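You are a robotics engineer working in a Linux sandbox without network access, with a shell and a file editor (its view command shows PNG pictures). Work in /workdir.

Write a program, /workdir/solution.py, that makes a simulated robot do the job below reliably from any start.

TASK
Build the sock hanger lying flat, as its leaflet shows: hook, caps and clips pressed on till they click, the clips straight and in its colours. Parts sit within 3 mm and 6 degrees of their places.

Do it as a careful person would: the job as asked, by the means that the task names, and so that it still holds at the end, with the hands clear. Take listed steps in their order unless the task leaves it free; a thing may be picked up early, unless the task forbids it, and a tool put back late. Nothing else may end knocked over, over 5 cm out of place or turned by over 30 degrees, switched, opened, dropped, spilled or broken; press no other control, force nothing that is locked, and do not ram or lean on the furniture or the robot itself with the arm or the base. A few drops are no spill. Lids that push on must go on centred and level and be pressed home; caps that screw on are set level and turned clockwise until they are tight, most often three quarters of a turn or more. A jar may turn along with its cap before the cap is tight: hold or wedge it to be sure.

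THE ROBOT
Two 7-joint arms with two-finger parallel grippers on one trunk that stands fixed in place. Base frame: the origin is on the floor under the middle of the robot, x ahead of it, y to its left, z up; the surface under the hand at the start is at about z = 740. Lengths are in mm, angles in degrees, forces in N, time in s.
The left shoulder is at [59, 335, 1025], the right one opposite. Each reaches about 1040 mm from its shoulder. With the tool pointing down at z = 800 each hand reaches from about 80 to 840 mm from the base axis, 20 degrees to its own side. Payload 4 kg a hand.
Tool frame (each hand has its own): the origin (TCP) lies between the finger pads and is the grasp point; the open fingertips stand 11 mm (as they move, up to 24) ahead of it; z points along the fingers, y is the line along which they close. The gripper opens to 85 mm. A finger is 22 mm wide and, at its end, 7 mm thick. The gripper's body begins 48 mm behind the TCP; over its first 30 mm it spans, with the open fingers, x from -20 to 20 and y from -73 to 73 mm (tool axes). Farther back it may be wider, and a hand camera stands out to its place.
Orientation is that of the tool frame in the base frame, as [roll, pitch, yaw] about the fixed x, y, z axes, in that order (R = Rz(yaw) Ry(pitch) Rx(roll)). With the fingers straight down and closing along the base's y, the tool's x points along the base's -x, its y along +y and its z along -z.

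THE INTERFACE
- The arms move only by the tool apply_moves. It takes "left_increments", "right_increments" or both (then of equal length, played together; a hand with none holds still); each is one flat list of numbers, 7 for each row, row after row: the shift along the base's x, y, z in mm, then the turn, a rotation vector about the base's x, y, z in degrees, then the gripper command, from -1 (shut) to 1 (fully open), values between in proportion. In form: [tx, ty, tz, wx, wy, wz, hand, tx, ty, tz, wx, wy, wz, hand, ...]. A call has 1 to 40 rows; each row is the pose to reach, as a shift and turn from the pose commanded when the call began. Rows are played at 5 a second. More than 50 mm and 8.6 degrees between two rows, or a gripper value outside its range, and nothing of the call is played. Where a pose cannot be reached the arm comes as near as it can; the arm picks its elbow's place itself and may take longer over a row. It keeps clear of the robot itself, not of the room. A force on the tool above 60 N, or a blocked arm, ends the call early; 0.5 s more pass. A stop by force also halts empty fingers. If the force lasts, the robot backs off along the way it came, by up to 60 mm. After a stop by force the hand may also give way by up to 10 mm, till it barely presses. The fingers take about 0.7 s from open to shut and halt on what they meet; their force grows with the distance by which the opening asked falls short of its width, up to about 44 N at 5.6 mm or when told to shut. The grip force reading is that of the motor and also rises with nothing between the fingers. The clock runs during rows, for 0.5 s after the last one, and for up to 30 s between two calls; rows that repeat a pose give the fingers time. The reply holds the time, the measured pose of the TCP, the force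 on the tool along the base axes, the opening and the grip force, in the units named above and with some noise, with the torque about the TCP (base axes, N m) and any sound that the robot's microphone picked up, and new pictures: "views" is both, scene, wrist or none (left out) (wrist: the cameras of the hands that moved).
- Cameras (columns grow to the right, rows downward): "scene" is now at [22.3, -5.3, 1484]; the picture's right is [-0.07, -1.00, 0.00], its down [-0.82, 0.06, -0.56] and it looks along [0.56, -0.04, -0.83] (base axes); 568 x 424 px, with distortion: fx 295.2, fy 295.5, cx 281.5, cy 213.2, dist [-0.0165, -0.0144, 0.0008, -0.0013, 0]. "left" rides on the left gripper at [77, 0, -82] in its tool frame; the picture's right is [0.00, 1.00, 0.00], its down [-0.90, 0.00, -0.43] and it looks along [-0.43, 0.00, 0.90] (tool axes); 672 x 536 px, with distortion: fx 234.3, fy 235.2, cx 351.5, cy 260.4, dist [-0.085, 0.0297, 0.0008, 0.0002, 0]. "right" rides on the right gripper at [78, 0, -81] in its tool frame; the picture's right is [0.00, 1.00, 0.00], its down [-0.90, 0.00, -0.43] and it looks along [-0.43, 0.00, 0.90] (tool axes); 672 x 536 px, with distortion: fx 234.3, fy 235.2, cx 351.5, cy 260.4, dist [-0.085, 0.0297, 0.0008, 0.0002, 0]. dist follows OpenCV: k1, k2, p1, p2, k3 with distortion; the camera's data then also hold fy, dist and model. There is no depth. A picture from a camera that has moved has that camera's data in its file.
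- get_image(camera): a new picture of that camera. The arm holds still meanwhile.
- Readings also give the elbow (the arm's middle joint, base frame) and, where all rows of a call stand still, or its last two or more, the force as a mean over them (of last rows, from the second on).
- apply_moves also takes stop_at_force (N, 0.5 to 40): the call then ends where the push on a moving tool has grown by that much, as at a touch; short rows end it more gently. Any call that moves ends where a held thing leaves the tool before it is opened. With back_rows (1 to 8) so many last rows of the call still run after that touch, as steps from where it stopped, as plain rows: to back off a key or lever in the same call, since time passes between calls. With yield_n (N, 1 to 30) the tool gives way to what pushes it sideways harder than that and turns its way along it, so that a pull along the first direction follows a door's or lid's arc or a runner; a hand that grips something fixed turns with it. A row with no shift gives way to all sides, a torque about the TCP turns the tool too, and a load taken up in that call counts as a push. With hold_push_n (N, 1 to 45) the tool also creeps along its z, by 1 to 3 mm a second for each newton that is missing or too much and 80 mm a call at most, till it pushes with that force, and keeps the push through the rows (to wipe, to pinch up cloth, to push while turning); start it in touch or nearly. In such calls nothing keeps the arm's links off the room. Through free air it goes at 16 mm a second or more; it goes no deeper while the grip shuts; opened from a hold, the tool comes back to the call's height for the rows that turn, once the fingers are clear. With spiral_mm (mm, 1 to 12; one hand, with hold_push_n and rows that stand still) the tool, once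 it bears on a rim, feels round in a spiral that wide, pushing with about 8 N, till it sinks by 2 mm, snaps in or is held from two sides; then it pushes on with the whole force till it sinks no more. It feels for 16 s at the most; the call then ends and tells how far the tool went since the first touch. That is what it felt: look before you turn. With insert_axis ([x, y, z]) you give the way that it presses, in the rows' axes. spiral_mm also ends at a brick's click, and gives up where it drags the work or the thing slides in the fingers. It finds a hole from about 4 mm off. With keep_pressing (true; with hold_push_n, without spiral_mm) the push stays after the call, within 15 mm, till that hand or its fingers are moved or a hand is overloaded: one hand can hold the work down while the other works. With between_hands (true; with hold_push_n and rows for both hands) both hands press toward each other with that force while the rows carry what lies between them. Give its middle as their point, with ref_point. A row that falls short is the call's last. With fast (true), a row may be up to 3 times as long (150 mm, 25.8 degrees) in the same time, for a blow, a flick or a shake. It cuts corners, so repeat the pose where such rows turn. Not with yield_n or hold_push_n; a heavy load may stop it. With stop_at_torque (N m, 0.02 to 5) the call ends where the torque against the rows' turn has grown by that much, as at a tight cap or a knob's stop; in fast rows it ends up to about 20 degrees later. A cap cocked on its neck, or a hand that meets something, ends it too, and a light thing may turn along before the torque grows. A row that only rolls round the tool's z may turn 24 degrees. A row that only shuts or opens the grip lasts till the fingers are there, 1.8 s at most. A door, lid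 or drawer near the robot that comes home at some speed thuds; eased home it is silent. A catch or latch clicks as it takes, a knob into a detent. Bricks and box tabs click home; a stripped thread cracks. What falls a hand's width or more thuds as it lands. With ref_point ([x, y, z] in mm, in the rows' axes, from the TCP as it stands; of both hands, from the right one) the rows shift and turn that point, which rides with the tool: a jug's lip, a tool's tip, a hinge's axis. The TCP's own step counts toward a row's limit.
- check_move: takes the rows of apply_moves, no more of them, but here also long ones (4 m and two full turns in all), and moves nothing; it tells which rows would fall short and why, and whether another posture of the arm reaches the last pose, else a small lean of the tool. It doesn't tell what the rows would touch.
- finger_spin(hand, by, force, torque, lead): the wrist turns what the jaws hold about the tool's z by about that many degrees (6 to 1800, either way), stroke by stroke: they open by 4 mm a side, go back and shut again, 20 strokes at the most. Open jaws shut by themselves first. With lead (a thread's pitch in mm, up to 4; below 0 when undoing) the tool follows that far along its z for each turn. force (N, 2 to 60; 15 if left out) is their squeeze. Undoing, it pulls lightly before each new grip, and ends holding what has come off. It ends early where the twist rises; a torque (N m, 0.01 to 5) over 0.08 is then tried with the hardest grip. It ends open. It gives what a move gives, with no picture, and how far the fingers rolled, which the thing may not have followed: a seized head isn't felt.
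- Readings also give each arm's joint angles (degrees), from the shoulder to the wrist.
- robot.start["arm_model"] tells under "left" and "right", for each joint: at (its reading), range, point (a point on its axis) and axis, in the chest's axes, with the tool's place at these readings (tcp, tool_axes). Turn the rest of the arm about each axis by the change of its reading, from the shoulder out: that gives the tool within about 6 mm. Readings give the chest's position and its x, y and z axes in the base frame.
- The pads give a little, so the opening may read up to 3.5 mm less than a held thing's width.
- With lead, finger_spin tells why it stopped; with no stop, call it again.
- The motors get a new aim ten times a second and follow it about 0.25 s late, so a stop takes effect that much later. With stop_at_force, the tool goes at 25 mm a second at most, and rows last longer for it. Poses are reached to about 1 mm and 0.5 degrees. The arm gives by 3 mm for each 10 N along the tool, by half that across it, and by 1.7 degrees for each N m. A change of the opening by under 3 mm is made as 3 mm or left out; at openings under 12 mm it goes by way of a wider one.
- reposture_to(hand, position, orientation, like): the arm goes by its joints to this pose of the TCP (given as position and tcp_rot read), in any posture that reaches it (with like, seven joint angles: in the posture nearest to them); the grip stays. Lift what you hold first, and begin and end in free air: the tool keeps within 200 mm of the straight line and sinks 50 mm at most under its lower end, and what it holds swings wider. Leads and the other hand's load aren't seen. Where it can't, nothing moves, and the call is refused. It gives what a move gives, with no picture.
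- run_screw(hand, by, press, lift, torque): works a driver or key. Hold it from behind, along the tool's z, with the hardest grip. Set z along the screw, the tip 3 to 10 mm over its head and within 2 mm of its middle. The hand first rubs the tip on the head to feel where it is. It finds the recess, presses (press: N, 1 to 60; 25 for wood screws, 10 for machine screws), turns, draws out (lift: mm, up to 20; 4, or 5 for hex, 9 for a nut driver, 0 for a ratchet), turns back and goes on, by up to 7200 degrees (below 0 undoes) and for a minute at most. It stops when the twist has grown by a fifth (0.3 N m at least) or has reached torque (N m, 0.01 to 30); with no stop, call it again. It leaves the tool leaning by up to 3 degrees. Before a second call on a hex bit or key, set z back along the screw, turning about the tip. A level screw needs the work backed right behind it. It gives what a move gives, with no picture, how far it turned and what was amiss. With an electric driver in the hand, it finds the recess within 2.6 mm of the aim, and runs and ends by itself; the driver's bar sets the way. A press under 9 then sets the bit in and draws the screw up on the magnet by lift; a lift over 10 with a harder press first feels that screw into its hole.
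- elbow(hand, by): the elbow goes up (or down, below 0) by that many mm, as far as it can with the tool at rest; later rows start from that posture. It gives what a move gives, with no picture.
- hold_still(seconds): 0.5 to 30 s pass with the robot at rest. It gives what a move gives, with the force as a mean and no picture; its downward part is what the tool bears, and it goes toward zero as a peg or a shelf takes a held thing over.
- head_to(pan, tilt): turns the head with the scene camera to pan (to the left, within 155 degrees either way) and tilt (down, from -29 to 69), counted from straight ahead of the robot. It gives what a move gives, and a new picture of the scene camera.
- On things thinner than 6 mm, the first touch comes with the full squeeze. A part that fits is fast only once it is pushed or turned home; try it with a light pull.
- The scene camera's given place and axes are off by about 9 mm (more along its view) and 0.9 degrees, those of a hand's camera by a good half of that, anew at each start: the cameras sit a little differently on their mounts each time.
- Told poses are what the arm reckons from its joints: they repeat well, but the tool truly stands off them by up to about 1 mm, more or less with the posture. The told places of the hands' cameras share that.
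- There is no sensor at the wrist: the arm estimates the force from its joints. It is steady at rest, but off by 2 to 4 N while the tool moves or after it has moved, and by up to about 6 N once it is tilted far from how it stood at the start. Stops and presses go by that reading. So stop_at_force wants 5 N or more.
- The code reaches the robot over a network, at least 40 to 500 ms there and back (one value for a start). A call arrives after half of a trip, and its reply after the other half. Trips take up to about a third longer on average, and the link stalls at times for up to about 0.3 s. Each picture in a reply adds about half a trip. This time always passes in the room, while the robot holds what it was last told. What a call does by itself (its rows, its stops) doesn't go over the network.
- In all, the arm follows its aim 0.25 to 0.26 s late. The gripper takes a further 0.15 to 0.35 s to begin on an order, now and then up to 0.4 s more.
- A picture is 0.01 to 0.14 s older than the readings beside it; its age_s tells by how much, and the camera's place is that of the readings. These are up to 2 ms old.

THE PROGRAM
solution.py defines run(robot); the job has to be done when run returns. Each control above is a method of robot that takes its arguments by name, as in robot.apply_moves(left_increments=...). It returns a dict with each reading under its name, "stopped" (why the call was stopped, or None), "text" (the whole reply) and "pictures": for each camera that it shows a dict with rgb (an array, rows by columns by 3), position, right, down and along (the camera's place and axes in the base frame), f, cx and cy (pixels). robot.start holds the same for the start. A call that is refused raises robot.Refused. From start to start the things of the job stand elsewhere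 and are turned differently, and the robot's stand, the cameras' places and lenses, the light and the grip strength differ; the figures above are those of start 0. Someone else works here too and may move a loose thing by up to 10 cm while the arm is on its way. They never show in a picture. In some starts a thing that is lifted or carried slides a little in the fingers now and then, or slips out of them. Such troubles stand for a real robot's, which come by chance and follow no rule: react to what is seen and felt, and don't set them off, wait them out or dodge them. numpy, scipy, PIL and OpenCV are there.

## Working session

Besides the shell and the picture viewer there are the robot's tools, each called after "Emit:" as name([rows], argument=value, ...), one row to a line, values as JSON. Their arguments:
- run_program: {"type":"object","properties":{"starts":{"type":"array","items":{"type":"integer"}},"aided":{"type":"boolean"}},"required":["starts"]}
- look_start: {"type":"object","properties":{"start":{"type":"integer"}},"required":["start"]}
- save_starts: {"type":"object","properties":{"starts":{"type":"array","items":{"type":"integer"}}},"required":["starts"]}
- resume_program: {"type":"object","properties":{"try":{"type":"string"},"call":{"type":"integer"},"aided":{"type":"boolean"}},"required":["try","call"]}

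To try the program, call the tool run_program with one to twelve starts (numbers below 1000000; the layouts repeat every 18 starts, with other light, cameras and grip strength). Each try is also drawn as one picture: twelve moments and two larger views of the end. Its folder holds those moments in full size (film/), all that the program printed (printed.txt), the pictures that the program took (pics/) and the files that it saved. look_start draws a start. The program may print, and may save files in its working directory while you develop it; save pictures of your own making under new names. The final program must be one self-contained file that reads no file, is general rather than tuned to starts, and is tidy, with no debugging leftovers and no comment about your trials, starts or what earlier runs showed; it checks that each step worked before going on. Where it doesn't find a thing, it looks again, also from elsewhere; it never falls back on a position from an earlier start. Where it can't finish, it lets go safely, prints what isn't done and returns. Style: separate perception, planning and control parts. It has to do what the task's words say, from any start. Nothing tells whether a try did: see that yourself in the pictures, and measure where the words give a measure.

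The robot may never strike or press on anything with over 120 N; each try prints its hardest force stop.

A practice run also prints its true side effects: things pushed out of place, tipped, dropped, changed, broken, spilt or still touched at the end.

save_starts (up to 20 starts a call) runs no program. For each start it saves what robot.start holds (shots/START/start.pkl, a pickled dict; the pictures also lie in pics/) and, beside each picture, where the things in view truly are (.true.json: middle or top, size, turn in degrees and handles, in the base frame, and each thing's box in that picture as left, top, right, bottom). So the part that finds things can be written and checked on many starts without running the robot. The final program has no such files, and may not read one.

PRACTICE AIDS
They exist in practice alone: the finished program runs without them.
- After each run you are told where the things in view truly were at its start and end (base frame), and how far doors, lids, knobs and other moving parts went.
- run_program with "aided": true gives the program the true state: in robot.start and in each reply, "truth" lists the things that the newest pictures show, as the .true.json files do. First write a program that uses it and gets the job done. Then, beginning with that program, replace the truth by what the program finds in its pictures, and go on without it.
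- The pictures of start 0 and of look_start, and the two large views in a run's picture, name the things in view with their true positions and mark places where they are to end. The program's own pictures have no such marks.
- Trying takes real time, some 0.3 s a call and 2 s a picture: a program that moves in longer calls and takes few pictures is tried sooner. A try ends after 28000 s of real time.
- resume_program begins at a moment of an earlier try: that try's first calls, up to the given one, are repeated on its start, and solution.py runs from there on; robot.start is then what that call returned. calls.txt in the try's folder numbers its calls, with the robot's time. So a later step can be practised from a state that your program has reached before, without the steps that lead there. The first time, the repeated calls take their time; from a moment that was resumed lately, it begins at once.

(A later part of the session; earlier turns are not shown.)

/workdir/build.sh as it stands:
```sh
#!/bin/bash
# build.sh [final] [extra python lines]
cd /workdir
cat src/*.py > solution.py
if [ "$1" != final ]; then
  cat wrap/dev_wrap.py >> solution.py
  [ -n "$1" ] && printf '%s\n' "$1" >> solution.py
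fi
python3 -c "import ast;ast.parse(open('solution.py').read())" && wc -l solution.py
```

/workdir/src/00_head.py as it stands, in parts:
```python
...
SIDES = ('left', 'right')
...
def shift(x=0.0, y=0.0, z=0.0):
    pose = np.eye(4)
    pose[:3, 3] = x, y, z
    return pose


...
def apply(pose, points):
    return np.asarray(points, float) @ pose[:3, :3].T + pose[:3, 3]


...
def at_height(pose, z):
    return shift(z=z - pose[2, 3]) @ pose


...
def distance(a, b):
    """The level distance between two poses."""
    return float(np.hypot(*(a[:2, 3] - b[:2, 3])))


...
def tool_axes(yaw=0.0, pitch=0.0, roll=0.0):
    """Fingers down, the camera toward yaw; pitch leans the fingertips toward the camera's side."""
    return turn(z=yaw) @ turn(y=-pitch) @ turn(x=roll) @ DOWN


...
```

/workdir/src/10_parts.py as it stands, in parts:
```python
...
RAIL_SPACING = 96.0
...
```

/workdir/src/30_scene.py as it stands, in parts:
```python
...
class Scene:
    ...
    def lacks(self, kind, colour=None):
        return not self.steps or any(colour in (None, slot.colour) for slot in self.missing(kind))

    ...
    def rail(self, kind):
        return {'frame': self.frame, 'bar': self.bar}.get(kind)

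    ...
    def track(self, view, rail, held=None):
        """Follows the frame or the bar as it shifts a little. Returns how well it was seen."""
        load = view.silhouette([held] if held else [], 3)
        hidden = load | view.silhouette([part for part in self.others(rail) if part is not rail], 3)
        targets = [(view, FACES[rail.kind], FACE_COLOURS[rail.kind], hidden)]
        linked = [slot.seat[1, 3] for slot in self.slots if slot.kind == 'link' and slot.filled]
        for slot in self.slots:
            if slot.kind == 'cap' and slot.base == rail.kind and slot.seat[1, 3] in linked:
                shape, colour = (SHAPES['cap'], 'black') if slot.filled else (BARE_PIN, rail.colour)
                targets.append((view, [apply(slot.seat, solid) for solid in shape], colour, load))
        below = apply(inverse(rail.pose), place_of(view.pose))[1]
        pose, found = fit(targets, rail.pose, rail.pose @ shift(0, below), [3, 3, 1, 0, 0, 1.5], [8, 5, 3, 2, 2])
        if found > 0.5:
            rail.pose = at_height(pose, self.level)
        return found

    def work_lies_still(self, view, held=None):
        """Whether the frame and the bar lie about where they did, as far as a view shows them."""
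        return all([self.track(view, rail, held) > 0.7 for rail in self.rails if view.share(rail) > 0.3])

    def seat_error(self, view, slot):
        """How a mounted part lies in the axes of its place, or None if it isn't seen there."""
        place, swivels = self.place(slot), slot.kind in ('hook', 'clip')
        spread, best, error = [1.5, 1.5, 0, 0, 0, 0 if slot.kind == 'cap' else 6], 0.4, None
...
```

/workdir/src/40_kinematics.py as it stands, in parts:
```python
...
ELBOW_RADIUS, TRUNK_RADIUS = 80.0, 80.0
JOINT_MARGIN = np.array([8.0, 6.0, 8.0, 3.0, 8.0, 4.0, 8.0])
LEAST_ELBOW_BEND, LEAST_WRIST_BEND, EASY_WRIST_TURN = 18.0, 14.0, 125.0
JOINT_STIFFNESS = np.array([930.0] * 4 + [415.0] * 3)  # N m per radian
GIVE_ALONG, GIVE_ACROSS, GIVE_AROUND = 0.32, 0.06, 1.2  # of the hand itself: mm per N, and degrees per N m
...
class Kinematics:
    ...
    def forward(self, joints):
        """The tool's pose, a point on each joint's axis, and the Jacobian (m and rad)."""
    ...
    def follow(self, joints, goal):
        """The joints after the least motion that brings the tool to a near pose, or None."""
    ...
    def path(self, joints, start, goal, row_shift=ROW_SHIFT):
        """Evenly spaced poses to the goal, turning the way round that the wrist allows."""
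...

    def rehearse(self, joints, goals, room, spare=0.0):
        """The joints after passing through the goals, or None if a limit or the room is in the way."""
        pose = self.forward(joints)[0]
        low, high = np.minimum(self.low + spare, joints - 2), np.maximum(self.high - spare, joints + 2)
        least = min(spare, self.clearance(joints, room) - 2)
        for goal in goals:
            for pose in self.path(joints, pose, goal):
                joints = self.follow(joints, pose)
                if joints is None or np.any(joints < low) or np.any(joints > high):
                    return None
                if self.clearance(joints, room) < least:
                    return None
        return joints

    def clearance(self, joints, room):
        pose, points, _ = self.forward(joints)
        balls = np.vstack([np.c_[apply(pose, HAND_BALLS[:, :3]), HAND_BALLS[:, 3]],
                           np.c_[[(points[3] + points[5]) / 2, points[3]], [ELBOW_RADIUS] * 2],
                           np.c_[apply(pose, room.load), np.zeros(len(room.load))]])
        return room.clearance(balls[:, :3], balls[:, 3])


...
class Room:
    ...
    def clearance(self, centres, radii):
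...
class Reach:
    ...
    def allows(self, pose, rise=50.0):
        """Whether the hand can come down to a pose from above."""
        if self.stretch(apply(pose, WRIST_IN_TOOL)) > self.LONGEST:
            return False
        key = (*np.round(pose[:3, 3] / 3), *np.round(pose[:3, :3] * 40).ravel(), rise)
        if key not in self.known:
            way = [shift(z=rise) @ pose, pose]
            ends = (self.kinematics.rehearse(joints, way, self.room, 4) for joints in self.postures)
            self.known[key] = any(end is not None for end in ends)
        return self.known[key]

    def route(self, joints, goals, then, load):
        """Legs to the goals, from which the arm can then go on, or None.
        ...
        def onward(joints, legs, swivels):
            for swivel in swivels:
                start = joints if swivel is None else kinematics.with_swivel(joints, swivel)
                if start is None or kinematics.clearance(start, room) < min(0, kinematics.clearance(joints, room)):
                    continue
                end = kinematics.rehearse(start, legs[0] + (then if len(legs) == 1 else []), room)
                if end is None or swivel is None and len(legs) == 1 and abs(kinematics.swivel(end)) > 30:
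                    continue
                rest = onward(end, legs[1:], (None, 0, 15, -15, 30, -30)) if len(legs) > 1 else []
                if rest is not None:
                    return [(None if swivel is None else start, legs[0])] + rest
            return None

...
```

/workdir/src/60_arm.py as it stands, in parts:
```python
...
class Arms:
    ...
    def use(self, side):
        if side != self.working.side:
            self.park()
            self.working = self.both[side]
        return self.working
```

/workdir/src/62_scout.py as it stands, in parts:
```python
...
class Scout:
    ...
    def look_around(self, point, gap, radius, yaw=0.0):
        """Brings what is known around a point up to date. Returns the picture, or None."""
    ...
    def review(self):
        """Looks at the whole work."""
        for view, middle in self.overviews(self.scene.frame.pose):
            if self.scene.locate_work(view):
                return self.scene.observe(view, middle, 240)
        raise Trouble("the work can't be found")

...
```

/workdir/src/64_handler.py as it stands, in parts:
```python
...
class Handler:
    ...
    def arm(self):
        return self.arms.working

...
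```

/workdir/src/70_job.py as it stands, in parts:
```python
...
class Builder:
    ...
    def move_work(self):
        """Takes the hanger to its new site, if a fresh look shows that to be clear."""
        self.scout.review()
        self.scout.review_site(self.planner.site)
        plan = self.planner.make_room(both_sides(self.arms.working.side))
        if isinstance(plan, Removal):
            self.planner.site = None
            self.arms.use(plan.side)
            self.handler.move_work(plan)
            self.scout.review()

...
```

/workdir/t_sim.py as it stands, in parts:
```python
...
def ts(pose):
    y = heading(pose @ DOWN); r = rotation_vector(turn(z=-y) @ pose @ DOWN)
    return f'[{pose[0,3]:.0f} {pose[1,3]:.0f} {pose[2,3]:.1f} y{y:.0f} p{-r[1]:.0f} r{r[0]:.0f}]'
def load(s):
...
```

Emit:
resume_program(try="040_start72", call=567)

```text
start 72: the program ran to its end; ended at 1317 s after 172 calls; force stops 0; side effects: none; picture: runs/041_start72/film.png
truly, at the start (base frame, mm): white hanger frame middle [515.0, -15.0, 760.0], turned -90.0 degrees; teal hanger bar middle [329.0, -15.0, 760.0], turned -90.0 degrees; grey hanger link middle [610.0, 408.0, 755.0], turned -35.0 degrees; grey hanger link middle [555.0, -405.0, 755.0], turned -90.0 degrees; teal hanger hook middle [631.0, -113.0, 756.0], turned -53.0 degrees; black press cap middle [505.0, 447.0, 746.0], turned 147.0 degrees; black press cap middle [661.0, 118.0, 746.0], turned -161.0 degrees; black press cap middle [606.0, -205.0, 755.0], turned 31.0 degrees; black press cap middle [738.0, -378.0, 746.0], turned 84.0 degrees; red hanger clip middle [416.0, 39.0, 756.0], turned 10.0 degrees; yellow hanger clip middle [262.0, -233.0, 749.0], turned -78.0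 degrees; blue hanger clip middle [425.0, 160.0, 756.0], turned -135.0 degrees; blue hanger clip middle [387.0, -307.0, 756.0], turned 175.0 degrees; yellow hanger clip middle [490.0, -242.0, 756.0], turned -25.0 degrees; red hanger clip middle [430.0, 360.0, 756.0], turned -90.0 degrees; blue hanger clip middle [301.0, -347.0, 756.0], turned 85.0 degrees
truly, at the end (base frame, mm): teal hanger bar middle [408.0, -17.0, 761.0], turned -90.0 degrees; grey hanger link middle [452.0, 132.0, 766.0], turned -90.0 degrees; grey hanger link middle [451.0, -168.0, 766.0], turned -90.0 degrees; black press cap middle [403.0, 133.0, 770.0], turned -135.0 degrees; black press cap middle [403.0, -167.0, 770.0], turned 84.0 degrees; red hanger clip middle [370.0, -86.0, 756.0], turned -91.0 degrees; yellow hanger clip middle [370.0, -40.0, 756.0], turned -90.0 degrees; blue hanger clip middle [370.0, -132.0, 756.0], turned -90.0 degrees; yellow hanger clip middle [465.0, -87.0, 756.0], turned -90.0 degrees; red hanger clip middle [465.0, -133.0, 756.0], turned -90.0 degrees; blue hanger clip middle [369.0, 98.0, 756.0], turned -90.0 degrees; yellow hanger clip middle [370.0, 6.0, 756.0], turned -90.0 degrees; red hanger clip middle [370.0, 52.0, 756.0], turned -90.0 degrees; blue hanger clip middle [466.0, -41.0, 756.0], turned -90.0 degrees; hall door middle [-50.0, 714.0, 999.0], turned to 0.0 degrees (shut 0.0, open 100.0)
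truly, parts that move: hall door turns from 0 (shut) to 100 (open) degrees: 0 at the start, 0 to 0 on the way, 0 at the end
Trouble: the right arm finds no way
The sock hanger is built.
```

```bash
cd /workdir && n=$(grep -n "finds no way" runs/041_start72/log.txt | head -1 | cut -d: -f1); echo $n; ./lg 041_start72 $((n>22?n-22:1)) $((n+24)); ./lg 040_start69 g "TROUBLE"
```

```text
13
< next_plan Plan(right G(blue clip r0 [266.9 -346.1 h175.0] s0.00 tool[293.2 -348.4 777.4 y175.0 p12.0 r-0.0] w18.6 o34.6) -> <the bar's clip 1>) (0.1s)
> look_at blue clip r0 [266.9 -346.1 h175.0] s0.00 174.95
 #1 1012s r 2 [318.8 -350.5 880.4 y174.8 p12.1 r0.1] F [-3. 2. 1.] w85.2
 #2 1015s r reposture_to [318.7 -350.7 880.7 y174.7 p12.1 r0.3] F [-1. 2. -0.] w85.2
 #3 1016s r 2 [319.1 -350.7 838.5 y174.8 p12.0 r-0.1] F [-2. 2. 0.] w85.2
 #4 picture 005_right
 observe view5 [ 308.74 -349.79 756.01] 110 (0.4s)
 fresh blue clip r0 [267.6 -344.5 h174.6] s0.83 moved [0.71 1.6 0. ]
< next_plan Plan(right G(blue clip r0 [267.6 -344.5 h174.6] s0.83 tool[293.9 -347.0 777.4 y174.6 p12.0 r-0.0] w18.6 o34.6) -> <the bar's clip 1>) (0.0s)
> pick G(blue clip r0 [267.6 -344.5 h174.6] s0.83 tool[293.9 -347.0 777.4 y174.6 p12.0 r-0.0] w18.6 o34.6)
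 !! TROUBLE the right arm finds no way
> recover 1
 #5 1018s r 2 [319.0 -350.5 838.6 y174.9 p12.0 r-0.1] F [-2. 2. 1.] w35.2
 > review
 #6 1024s r 22 [258.6 -393.5 980.6 y-22.0 p1.4 r-0.2] F [-1. 1. -1.] w84.8
 #7 1025s r 4 [250.0 -399.6 999.6 y0.2 p0.1 r-0.2] F [-2. 3. 1.] w84.8
 #8 1028s l 12 [436.4 -17.8 941.3 y0.3 p9.7 r-0.1] F [ 0. -0. 0.] w85.2
 #9 picture 010_left
 track frame 0.94 [496.6 -18.2 h0.0] moved [-0.5 -0.8 0.0 h-0.1]
 track bar 0.95 [401.0 -15.4 h0.4] moved [-0.2 0.4 0.0 h-0.0]
 track frame 0.94 [496.7 -18.2 h0.0] moved [0.0 -0.0 0.0 h0.0]
 track bar 0.95 [401.0 -15.4 h0.4] moved [-0.0 -0.0 0.0 h-0.0]
 observe view10 [457.15 -17.51 749.01] 240 (0.2s)
< next_plan Plan(left G(yellow clip r0 [586.4 190.5 h0.1] s0.91 tool[560.0 190.4 777.4 y0.1 p12.0 r-0.0] w18.6 o34.6) -> <the bar's clip 3>) (0.1s)
> look_at yellow clip r0 [586.4 190.5 h0.1] s0.91 0.14
 #10 1048s l 7 [534.0 190.8 838.5 y-0.1 p11.6 r-0.1] F [-0. -2. 0.] w85.2
 #11 picture 012_left
 observe view12 [544.39 190.39 756.01] 110 (0.2s)
 fresh yellow clip r0 [585.1 188.6 h-0.3] s0.77 moved [-1.25 -1.86 0. ]
< next_plan Plan(left G(yellow clip r0 [585.1 188.6 h-0.3] s0.77 tool[558.7 188.8 777.4 y-0.3 p12.0 r-0.0] w18.6 o34.6) -> <the bar's clip 3>) (0.0s)
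> pick G(yellow clip r0 [585.1 188.6 h-0.3] s0.77 tool[558.7 188.8 777.4 y-0.3 p12.0 r-0.0] w18.6 o34.6)
 #12 1050s l 5 [559.2 188.8 801.9 y-0.1 p12.0 r0.1] F [ 0. -1. -1.] w34.8
 #13 1052s l 8 [558.9 188.8 777.0 y-0.1 p11.9 r0.1] F [ 0. -2. -1.] w34.8 s8
755: !! TROUBLE the work has moved
```

```bash
cd /workdir && cat > solution.py <<'E'
import numpy as np
def run(robot):
    s=robot.start
    print(s['right_joint angles'], s['right_elbow'])
E
```

```text
(no output)
```

Emit:
resume_program(try="040_start72", call=567)

```text
start 72: the program ran to its end; ended at 1011 s after 0 calls; force stops 0; side effects: none; picture: runs/042_start72/film.png
truly, at the start (base frame, mm): white hanger frame middle [515.0, -15.0, 760.0], turned -90.0 degrees; teal hanger bar middle [329.0, -15.0, 760.0], turned -90.0 degrees; grey hanger link middle [610.0, 408.0, 755.0], turned -35.0 degrees; grey hanger link middle [555.0, -405.0, 755.0], turned -90.0 degrees; teal hanger hook middle [631.0, -113.0, 756.0], turned -53.0 degrees; black press cap middle [505.0, 447.0, 746.0], turned 147.0 degrees; black press cap middle [661.0, 118.0, 746.0], turned -161.0 degrees; black press cap middle [606.0, -205.0, 755.0], turned 31.0 degrees; black press cap middle [738.0, -378.0, 746.0], turned 84.0 degrees; red hanger clip middle [416.0, 39.0, 756.0], turned 10.0 degrees; yellow hanger clip middle [262.0, -233.0, 749.0], turned -78.0 degrees; blue hanger clip middle [425.0, 160.0, 756.0], turned -135.0 degrees; blue hanger clip middle [387.0, -307.0, 756.0], turned 175.0 degrees; yellow hanger clip middle [490.0, -242.0, 756.0], turned -25.0 degrees; red hanger clip middle [430.0, 360.0, 756.0], turned -90.0 degrees; blue hanger clip middle [301.0, -347.0, 756.0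], turned 85.0 degrees
truly, at the end (base frame, mm): white hanger frame middle [523.0, -18.0, 760.0], turned -90.0 degrees; teal hanger bar middle [406.0, -15.0, 760.0], turned -90.0 degrees; grey hanger link middle [449.0, 133.0, 765.0], turned -91.0 degrees; grey hanger link middle [450.0, -167.0, 765.0], turned -91.0 degrees; teal hanger hook middle [581.0, -18.0, 756.0], turned -91.0 degrees; black press cap middle [400.0, 134.0, 770.0], turned -134.0 degrees; black press cap middle [403.0, -166.0, 770.0], turned 84.0 degrees; red hanger clip middle [368.0, -84.0, 756.0], turned -90.0 degrees; yellow hanger clip middle [262.0, -233.0, 749.0], turned -78.0 degrees; blue hanger clip middle [464.0, 5.0, 756.0], turned -90.0 degrees; blue hanger clip middle [368.0, -131.0, 756.0], turned -89.0 degrees; yellow hanger clip middle [464.0, -87.0, 756.0], turned -90.0 degrees; red hanger clip middle [464.0, -133.0, 756.0], turned -90.0 degrees; blue hanger clip middle [301.0, -347.0, 756.0], turned 85.0 degrees; red hanger clip middle [463.0, 97.0, 756.0], turned -90.0 degrees; yellow hanger clip middle [464.0, 51.0, 756.0], turned -90.0 degrees
[-135.9, -53.4, -94.9, 124.8, -48.7, 71.6, -116.6] [297.1, -84.3, 1271.0]
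```

```bash
cd /workdir && python3 - <<'E'
import sys; sys.path.insert(0,'/workdir'); from ed import *
sub(KIN,"""JOINT_MARGIN = np.array([8.0, 6.0, 8.0, 3.0, 8.0, 4.0, 8.0])
LEAST_ELBOW_BEND, LEAST_WRIST_BEND, EASY_WRIST_TURN = 18.0, 14.0, 125.0
""","""JOINT_MARGIN = np.array([75.0, 6.0, 75.0, 3.0, 8.0, 4.0, 8.0])  # the wide ones keep the shoulder from flipping over
JOINT_SPARE = np.array([4.0] * 6 + [12.0])  # left over in plans, whatever the way by which the arm comes
LEAST_SHOULDER_BEND, LEAST_ELBOW_BEND, LEAST_WRIST_BEND = 10.0, 18.0, 14.0
EASY_WRIST_TURN = 125.0
""")
sub(KIN,"def rehearse(self, joints, goals, room, spare=0.0):","def rehearse(self, joints, goals, room, spare=False):")
sub(KIN,"""        low, high = np.minimum(self.low + spare, joints - 2), np.maximum(self.high - spare, joints + 2)
        least = min(spare, self.clearance(joints, room) - 2)
""","""        low = np.minimum(self.low + spare * JOINT_SPARE, joints - 2)
        high = np.maximum(self.high - spare * JOINT_SPARE, joints + 2)
        least = min(4.0 * spare, self.clearance(joints, room) - 2)
""")
sub(KIN,"self.kinematics.rehearse(joints, way, self.room, 4)","self.kinematics.rehearse(joints, way, self.room, spare=True)")
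sub(KIN,"""                rest = onward(end, legs[1:], (None, 0, 15, -15, 30, -30)) if len(legs) > 1 else []
""","""                swings = (0, 15, -15, 30, -30) if end[1] > LEAST_SHOULDER_BEND else ()
                rest = onward(end, legs[1:], (None, *swings)) if len(legs) > 1 else []
""")
sub(J,"""        self.scout.review()
        self.scout.look_around(below, 230, 170)
""","""        self.scout.review()
        self.arms.use(arm.side)
        self.scout.look_around(below, 230, 170)
""")
E
cat > t_route.py <<'E'
"""random chains of allowed poses: is there always a route?"""
from t_sim import *
rng=np.random.default_rng(int(sys.argv[2]))
np.set_printoptions(precision=0,suppress=True,linewidth=200)
bad=0;n=0;rep=0
for s in eval(sys.argv[1]):
    parts,st=pickle.load(open(f'data/scene{s}.pkl','rb')); argv=sys.argv; sys.argv=argv[:2]; sc,R=load(s); sys.argv=argv
    for side in SIDES:
        r=R[side]; k=r.kinematics; j=r.postures[0]
        for i in range(60):
            if rng.random()<0.15: goals,then=[r.parking],[]
            else:
                while True:
                    p=apply(sc.board,[rng.uniform(-200,230),rng.uniform(-520,520),28])
                    big=rng.random()<0.25
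                    T=shift(*p)@tool_axes(rng.uniform(-180,180),rng.choice([-76,50,58,-26] if big else [12,4,8,20]),0 if big or rng.random()<0.9 else rng.choice([-54,54]))
                    if r.allows(T): break
                goals,then=[shift(z=45)@T],[T]
            t0=time.time(); route=r.route(j,goals,then,np.zeros((0,3))); n+=1
            if route is None:
                bad+=1; print(s,side,'no way from',ts(k.forward(j)[0]),j,'to',ts(goals[0]),'neutral:',r.route(j,[r.neutral],[],np.zeros((0,3))) is not None,flush=True); j=r.postures[0]; continue
            for posture,leg in route:
                if posture is not None: j=posture; rep+=1
                j=k.rehearse(j,leg,r.room)
            if then:
                for g in then+goals:
                    for q in k.path(j,k.forward(j)[0],g): j=k.follow(j,q)
print(bad,'of',n,'repostures',rep)
E
./build.sh final; (timeout 550 python3 t_route.py '[0,1,2,3,4,5,6,7,8]' 1 & timeout 550 python3 t_route.py '[9,10,11,12,13,14,15,16,17]' 2; wait)
```

```text
2727 solution.py
9 right no way from [479 12 822.0 y-3 p9 r54] [ -11.   55.  -37.  119. -115.   23.  104.] to [417 227 822.0 y-84 p8 r-0] neutral: False
1 of 1080 repostures 341
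0 of 1080 repostures 332
```

```bash
cd /workdir && (timeout 500 python3 t_sim.py 'list(range(18))' 2>&1 | tail -20 &  timeout 500 python3 t_sim.py '[0,3,15,16,17]' inv 2>&1 | tail; wait); ./lg 040_start69 735 775
```

```text
0 done 47 plans 28 transfers 6 switches 11s
3 done 50 plans 31 transfers 11 switches 12s
15 done 50 plans 31 transfers 7 switches 12s
16 done 46 plans 27 transfers 5 switches 10s
17 done 48 plans 29 transfers 7 switches 14s
0 done 27 plans 8 transfers 5 switches 3s
1 done 26 plans 7 transfers 7 switches 3s
2 done 26 plans 7 transfers 4 switches 3s
3 done 29 plans 10 transfers 4 switches 4s
4 done 25 plans 6 transfers 3 switches 2s
5 done 25 plans 6 transfers 5 switches 3s
6 done 28 plans 9 transfers 6 switches 3s
7 done 27 plans 8 transfers 7 switches 3s
8 done 28 plans 9 transfers 4 switches 4s
9 done 26 plans 7 transfers 4 switches 3s
10 done 27 plans 8 transfers 5 switches 3s
11 done 26 plans 7 transfers 3 switches 3s
12 done 29 plans 10 transfers 5 switches 4s
13 done 24 plans 5 transfers 6 switches 2s
14 done 28 plans 9 transfers 6 switches 4s
15 done 26 plans 7 transfers 4 switches 3s
16 done 30 plans 11 transfers 4 switches 4s
17 done 27 plans 8 transfers 5 switches 5s
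 seat the frame's clip 5 [-0.4 0.2 0.0 h-0.2]
< next_plan Plan(right G(blue clip r0 [553.7 -342.9 748.9 h-0.4] s0.87 tool[530.4 -342.8 776.2 y-0.4 p4.0 r-0.0] w18.6 o34.6) -> <the bar's clip 6>) (0.1s)
> look_at blue clip r0 [553.7 -342.9 748.9 h-0.4] s0.87 -0.39
 #384 712s r 7 [501.5 -343.6 837.9 y-0.2 p12.1 r0.3] F [-2. 0. 1.] w84.8
 #385 picture 386_right
 observe view386 [ 511.73 -342.63 755.91] 110 (0.4s)
 fresh blue clip r0 [553.4 -342.3 748.9 h-0.1] s0.87 moved [-0.36 0.56 0. ]
< next_plan Plan(right G(blue clip r0 [553.4 -342.3 748.9 h-0.1] s0.87 tool[530.0 -342.3 776.2 y-0.1 p4.0 r-0.0] w18.6 o34.6) -> <the bar's clip 6>) (0.0s)
> pick G(blue clip r0 [553.4 -342.3 748.9 h-0.1] s0.87 tool[530.0 -342.3 776.2 y-0.1 p4.0 r-0.0] w18.6 o34.6)
 #386 715s r 6 [530.1 -342.5 800.5 y-0.2 p4.2 r-0.1] F [ 0. -0. 2.] w34.4
 #387 717s r 8 [530.1 -342.3 775.9 y-0.2 p4.2 r-0.1] F [-1. -1. 1.] w34.4 s8
 #388 719s r 1 [530.1 -342.2 776.2 y-0.2 p4.2 r-0.1] F [-0. -1. 1.] w18.4
 #389 721s r 6 [530.2 -341.7 818.9 y-0.2 p4.2 r-0.1] F [-0. 2. -0.] w18.4
> mount <the bar's clip 6>
 #390 723s r 9 [444.4 -154.6 798.6 y-0.3 p4.2 r-0.1] F [-1. -1. -1.] w18.4
 #391 picture 392_right
 held blue clip r0 [467.7 -154.1 771.2 h0.2 t0.1] s0.79 moved [-0.03 0.61 -0.12] [-0.01 0.06 0.42]
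 track bar 0.03 [484.1 -39.4 748.9 h-0.2] moved [0.0 0.0 0.0 h0.0]
 !! TROUBLE the work has moved
> recover
 #392 724s r 1 [444.5 -154.6 798.8 y-0.3 p4.2 r-0.1] F [-1. -1. -1.] w18.4
 #393 726s r 3 [444.3 -154.7 817.9 y-0.2 p4.2 r-0.1] F [-1. 0. 0.] w18.4
 > lay_down [615.5 -337.8 748.9 h-0.1]
 #394 728s r 7 [592.1 -338.3 818.5 y-0.6 p4.1 r-0.1] F [ 0. 2. -0.] w18.4
 #395 picture 396_right
 held blue clip r0 [615.6 -338.3 791.3 h-0.4 t0.3] s0.79 moved [ 0.34 -0.39 0.26] [ 0.09 -0.4 -0.24]
 observe view396 [ 573.55 -337.73 755.91] 100 (0.0s)
 #396 730s r 2 [591.5 -337.9 798.0 y-0.1 p4.0 r-0.1] F [-1. -0. -0.] w18.4
 #397 732s r 7 [592.1 -338.0 776.3 y-0.6 p3.9 r-0.2] F [-1. -0. 4.] w18.4 s8
 #398 733s r 1 [592.2 -338.0 776.3 y-0.6 p3.9 r-0.2] F [-1. -0. 3.] w28.1
 #399 735s r 6 [592.4 -337.9 815.2 y-0.6 p3.9 r-0.2] F [-1. 1. -1.] w28.1
 > review
 #400 738s r 9 [529.6 -39.6 942.3 y0.2 p9.9 r-0.1] F [ 0. 1. -0.] w84.8
 #401 picture 402_right
 track frame 0.96 [590.6 -41.0 748.9 h-0.4] moved [-0.3 0.0 0.0 h0.0]
 track bar 0.95 [493.1 -38.9 748.9 h-0.4] moved [9.0 0.5 0.0 h-0.2]
 track frame 0.96 [590.6 -41.0 748.9 h-0.4] moved [-0.0 -0.0 0.0 h-0.0]
 track bar 0.96 [493.1 -39.0 748.9 h-0.4] moved [0.1 -0.0 0.0 h-0.0]
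 observe view402 [550.86 -40.69 748.91] 240 (0.0s)
```

```bash
cd /workdir && ./lg 040_start69 g "track bar" | sed -n 1,40p | cut -c1-110; for r in runs/03[345]_* runs/040_*; do grep -H "track " $r/log.txt | awk '{for(i=1;i<=NF;i++) if($i=="moved"){x=substr($(i+1),2)+0; y=$(i+2)+0; if (x>3||x<-3||y>4||y<-4) print}}' ; done | cut -c1-150
```

```text
253: track bar 0.96 [485.7 -36.4 748.9 h-0.1] moved [0.6 0.4 0.0 h-0.0]
320: track bar 0.95 [483.9 -37.5 748.9 h-0.5] moved [-1.7 -1.1 0.0 h-0.4]
422: track bar 0.96 [483.2 -39.4 748.9 h-0.2] moved [-0.7 -1.9 0.0 h0.4]
437: track bar 0.92 [483.5 -39.8 748.9 h-0.5] moved [0.2 -0.5 0.0 h-0.3]
492: track bar 0.96 [483.7 -39.5 748.9 h-0.5] moved [0.2 0.4 0.0 h-0.0]
507: track bar 0.95 [484.1 -39.4 748.9 h-0.2] moved [0.4 0.1 0.0 h0.3]
754: track bar 0.03 [484.1 -39.4 748.9 h-0.2] moved [0.0 0.0 0.0 h0.0]
772: track bar 0.95 [493.1 -38.9 748.9 h-0.4] moved [9.0 0.5 0.0 h-0.2]
774: track bar 0.96 [493.1 -39.0 748.9 h-0.4] moved [0.1 -0.0 0.0 h-0.0]
803: track bar 0.96 [492.7 -40.0 748.9 h-0.4] moved [-0.5 -1.0 0.0 h0.0]
818: track bar 0.93 [494.0 -39.3 748.9 h-0.3] moved [1.3 0.7 0.0 h0.1]
844: track bar 0.92 [493.8 -39.0 748.9 h-0.3] moved [-0.2 0.3 0.0 h0.0]
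859: track bar 0.92 [495.9 -39.1 748.9 h-0.2] moved [2.1 -0.1 0.0 h0.1]
880: track bar 0.93 [494.9 -39.1 748.9 h-0.3] moved [-1.0 -0.0 0.0 h-0.1]
896: track bar 0.91 [496.1 -39.6 748.9 h-0.6] moved [1.3 -0.4 0.0 h-0.3]
943: track bar 0.92 [496.0 -39.8 748.9 h-0.6] moved [-0.1 -0.2 0.0 h-0.0]
958: track bar 0.93 [497.3 -40.8 748.9 h-1.1] moved [1.3 -1.0 0.0 h-0.4]
1004: track bar 0.92 [497.9 -40.0 748.9 h-1.0] moved [0.6 0.8 0.0 h0.1]
1019: track bar 0.91 [499.8 -38.9 748.9 h-1.0] moved [1.9 1.1 0.0 h-0.1]
1039: track bar 0.94 [499.3 -39.5 748.9 h-1.0] moved [-0.5 -0.5 0.0 h0.1]
1054: track bar 0.92 [499.8 -38.8 748.9 h-0.8] moved [0.4 0.7 0.0 h0.1]
1059:track bar 0.94 [500.3 -38.5 748.9 h-1.1] moved [0.6 0.3 0.0 h-0.2]
1064:track bar 0.92 [499.8 -38.7 748.9 h-1.0] moved [-0.5 -0.1 0.0 h0.1]
1073:track bar 0.92 [500.2 -39.0 748.9 h-0.9] moved [0.4 -0.4 0.0 h0.1]
1082:track bar 0.93 [499.7 -39.2 748.9 h-0.9] moved [-0.5 -0.2 0.0 h-0.0]
1090:track bar 0.96 [499.3 -38.7 748.9 h-0.9] moved [-0.4 0.5 0.0 h-0.0]
runs/033_start51/log.txt:track frame 0.91 [588.6 -40.1 748.5 h0.1 t0.0] moved [3.7 1.0 0.0 h0.2 t0.0]
runs/033_start52/log.txt:  track bar 0.94 [593.0 -108.2 750.2 h1.0 t0.0] moved [3.7 -1.3 0.0 h-0.0 t0.0]
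runs/033_start53/log.txt:track frame 0.90 [652.3 25.1 749.6 h0.1 t0.0] moved [3.9 0.5 0.0 h-0.3 t0.0]
runs/033_start54/log.txt:    track frame 0.61 [492.7 -6.9 749.0 h-0.3 t0.0] moved [-0.9 15.1 0.0 h0.0 t0.0]
runs/033_start55/log.txt:    track frame 0.97 [673.3 80.6 749.2 h0.6 t0.0] moved [-1.5 -4.4 0.0 h-0.1 t0.0]
runs/033_start55/log.txt:  track bar 0.96 [582.9 79.4 749.2 h1.1 t0.0] moved [4.8 -0.3 0.0 h0.5 t0.0]
runs/033_start55/log.txt:    track bar 0.93 [583.1 85.7 749.2 h1.3 t0.0] moved [-0.2 4.6 0.0 h-0.1 t0.0]
runs/033_start55/log.txt:  track bar 0.92 [588.0 80.9 749.2 h1.5 t0.0] moved [3.1 0.8 0.0 h0.5 t0.0]
runs/033_start56/log.txt:  track bar 0.97 [493.7 35.7 748.4 h-0.2 t0.0] moved [-3.2 -0.9 0.0 h-0.1 t0.0]
runs/033_start56/log.txt:    track frame 0.94 [599.0 40.1 748.4 h0.4 t0.0] moved [3.6 -0.3 0.0 h0.6 t0.0]
runs/034_start57/log.txt:  track bar 0.98 [551.9 85.3 749.1 h-0.0 t0.0] moved [5.6 -0.2 0.0 h-0.3 t0.0]
runs/034_start57/log.txt:track frame 0.91 [654.0 87.8 749.1 h0.0 t0.0] moved [4.0 1.1 0.0 h0.1 t0.0]
runs/034_start58/log.txt:  track bar 0.95 [501.0 -60.4 748.1 h1.7 t0.0] moved [4.7 -0.4 0.0 h0.1 t0.0]
runs/034_start59/log.txt:  track bar 0.97 [600.6 -66.3 749.1 h-0.1 t0.0] moved [6.2 -1.8 0.0 h-0.0 t0.0]
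runs/034_start59/log.txt:  track frame 0.94 [702.4 -67.1 749.1 h0.2 t0.0] moved [3.7 0.0 0.0 h0.3 t0.0]
runs/034_start60/log.txt:  track bar 0.98 [597.1 -69.3 749.0 h0.2 t0.0] moved [3.6 -0.4 0.0 h0.4 t0.0]
runs/034_start60/log.txt:track frame 0.90 [700.2 -69.9 749.0 h0.1 t0.0] moved [4.8 0.5 0.0 h-0.1 t0.0]
runs/034_start61/log.txt:  track bar 0.97 [547.9 32.9 749.2 h0.1 t0.0] moved [5.1 -0.1 0.0 h0.1 t0.0]
runs/035_start63/log.txt:  track bar 0.98 [498.2 35.0 747.7 h-0.2 t0.0] moved [3.6 -0.5 0.0 h0.1 t0.0]
runs/035_start64/log.txt:  track bar 0.97 [536.9 35.3 749.0 h1.5 t0.0] moved [-4.2 -0.6 0.0 h1.3 t0.0]
runs/035_start64/log.txt:    track bar 0.98 [533.2 35.7 749.0 h2.4 t0.0] moved [-3.6 0.5 0.0 h0.9 t0.0]
runs/035_start64/log.txt:    track frame 0.98 [628.8 33.9 749.0 h0.2 t0.0] moved [-3.6 -1.5 0.0 h0.1 t0.0]
runs/035_start65/log.txt:  track bar 0.94 [493.3 -67.3 749.1 h-0.3 t0.0] moved [3.2 0.5 0.0 h-0.1 t0.0]
runs/035_start66/log.txt:    track frame 0.99 [632.5 -13.8 748.8 h2.3 t0.0] moved [-7.5 1.3 0.0 h2.2 t0.0]
runs/035_start66/log.txt:track frame 0.93 [640.9 -11.7 748.8 h3.2 t0.0] moved [3.4 0.8 0.0 h0.3 t0.0]
runs/035_start67/log.txt:    track bar 0.94 [532.2 -116.6 749.7 h-5.1 t0.0] moved [-9.9 4.2 0.0 h-3.8 t0.0]
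runs/035_start67/log.txt:    track bar 0.94 [532.5 -120.9 749.7 h5.5 t0.0] moved [-6.6 -4.3 0.0 h5.3 t0.0]
runs/035_start67/log.txt:  track bar 0.90 [533.0 -120.6 749.7 h-0.4 t0.0] moved [-9.4 -3.9 0.0 h-1.0 t0.0]
runs/035_start67/log.txt:    track bar 0.94 [524.6 -113.5 749.7 h-5.6 t0.0] moved [-8.5 7.0 0.0 h-5.2 t0.0]
runs/035_start67/log.txt:    track bar 0.94 [537.5 -116.0 749.7 h-4.8 t0.0] moved [-6.7 1.3 0.0 h-4.8 t0.0]
runs/035_start67/log.txt:    track bar 0.94 [535.9 -115.1 749.7 h-3.7 t0.0] moved [-5.9 3.9 0.0 h-5.4 t0.0]
runs/035_start67/log.txt:  track bar 0.92 [541.5 -121.8 749.7 h-0.9 t0.0] moved [-4.6 -2.5 0.0 h-1.9 t0.0]
runs/035_start67/log.txt:  track frame 0.98 [647.8 -113.3 749.7 h4.9 t0.0] moved [4.9 -0.2 0.0 h3.6 t0.0]
runs/035_start67/log.txt:    track bar 0.94 [531.3 -115.0 749.7 h-4.2 t0.0] moved [-10.3 6.7 0.0 h-3.3 t0.0]
runs/035_start67/log.txt:  track bar 0.90 [543.5 -125.6 749.7 h3.2 t0.0] moved [-7.9 -3.2 0.0 h-1.6 t0.0]
runs/035_start67/log.txt:    track bar 0.94 [536.4 -119.5 749.7 h-2.3 t0.0] moved [-6.8 6.4 0.0 h-5.4 t0.0]
runs/035_start67/log.txt:  track bar 0.90 [547.8 -125.7 749.7 h5.6 t0.0] moved [-4.3 -2.5 0.0 h0.5 t0.0]
runs/035_start67/log.txt:  track frame 0.98 [651.2 -106.7 749.7 h7.5 t0.0] moved [2.8 4.7 0.0 h2.1 t0.0]
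runs/035_start67/log.txt:    track bar 0.94 [538.1 -122.6 749.7 h2.4 t0.0] moved [-9.3 4.0 0.0 h-3.1 t0.0]
runs/035_start67/log.txt:    track bar 0.94 [545.5 -120.2 749.7 h3.4 t0.0] moved [-9.7 0.4 0.0 h-4.2 t0.0]
runs/035_start67/log.txt:    track bar 0.94 [548.8 -119.4 749.7 h2.4 t0.0] moved [-6.5 0.3 0.0 h-5.5 t0.0]
runs/035_start68/log.txt:  track frame 0.89 [699.5 -15.0 749.1 h-0.4 t0.0] moved [3.1 -0.0 0.0 h-0.5 t0.0]
runs/035_start68/log.txt:  track bar 0.96 [601.4 -18.6 749.1 h-0.4 t0.0] moved [6.2 0.5 0.0 h-0.5 t0.0]
runs/035_start68/log.txt:track frame 0.91 [702.6 -14.7 749.1 h-0.6 t0.0] moved [3.1 0.3 0.0 h-0.2 t0.0]
runs/040_start69/log.txt:    track bar 0.95 [493.1 -38.9 748.9 h-0.4 t0.0] moved [9.0 0.5 0.0 h-0.2 t0.0]
runs/040_start69/log.txt:track frame 0.90 [595.6 -41.1 748.9 h-0.9 t0.0] moved [5.0 -0.1 0.0 h-0.5 t0.0]
runs/040_start70/log.txt:  track bar 0.94 [594.4 -115.1 748.4 h0.1 t0.0] moved [3.2 0.4 0.0 h0.1 t0.0]
runs/040_start71/log.txt:  track bar 0.94 [548.1 34.7 748.7 h0.1 t0.0] moved [4.0 -0.7 0.0 h0.2 t0.0]
runs/040_start71/log.txt:track frame 0.91 [650.2 35.0 748.7 h-0.4 t0.0] moved [3.8 -0.1 0.0 h-0.4 t0.0]
runs/040_start72/log.txt:  track bar 0.93 [398.7 -16.3 749.0 h0.2 t0.0] moved [3.1 -0.7 0.0 h0.4 t0.0]
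runs/040_start73/log.txt:    track frame 0.96 [673.8 80.3 748.8 h0.8 t0.0] moved [-0.6 -4.2 0.0 h0.1 t0.0]
```

```bash
cd /workdir && python3 - <<'E'
import sys; sys.path.insert(0,'/workdir'); from ed import *
sub(S,"""            rail.pose = at_height(pose, self.level)
        return found
""",'''            rail.pose = at_height(pose, self.level)
            self.draw_along(self.bar if rail is self.frame else self.frame)
        return found

    def draw_along(self, rail):
        """Keeps the frame or the bar as far from the other as the links do."""
        if not self.lacks('link'):
            stretch = distance(self.frame.pose, self.bar.pose) - RAIL_SPACING
            rail.pose = rail.pose @ shift((stretch - np.clip(stretch, -2, 2)) * (1 if rail is self.bar else -1))
''')
E
./build.sh 'MOST_TROUBLES = 14; MOST_STEPS = 160'
```

```text
2836 solution.py
```

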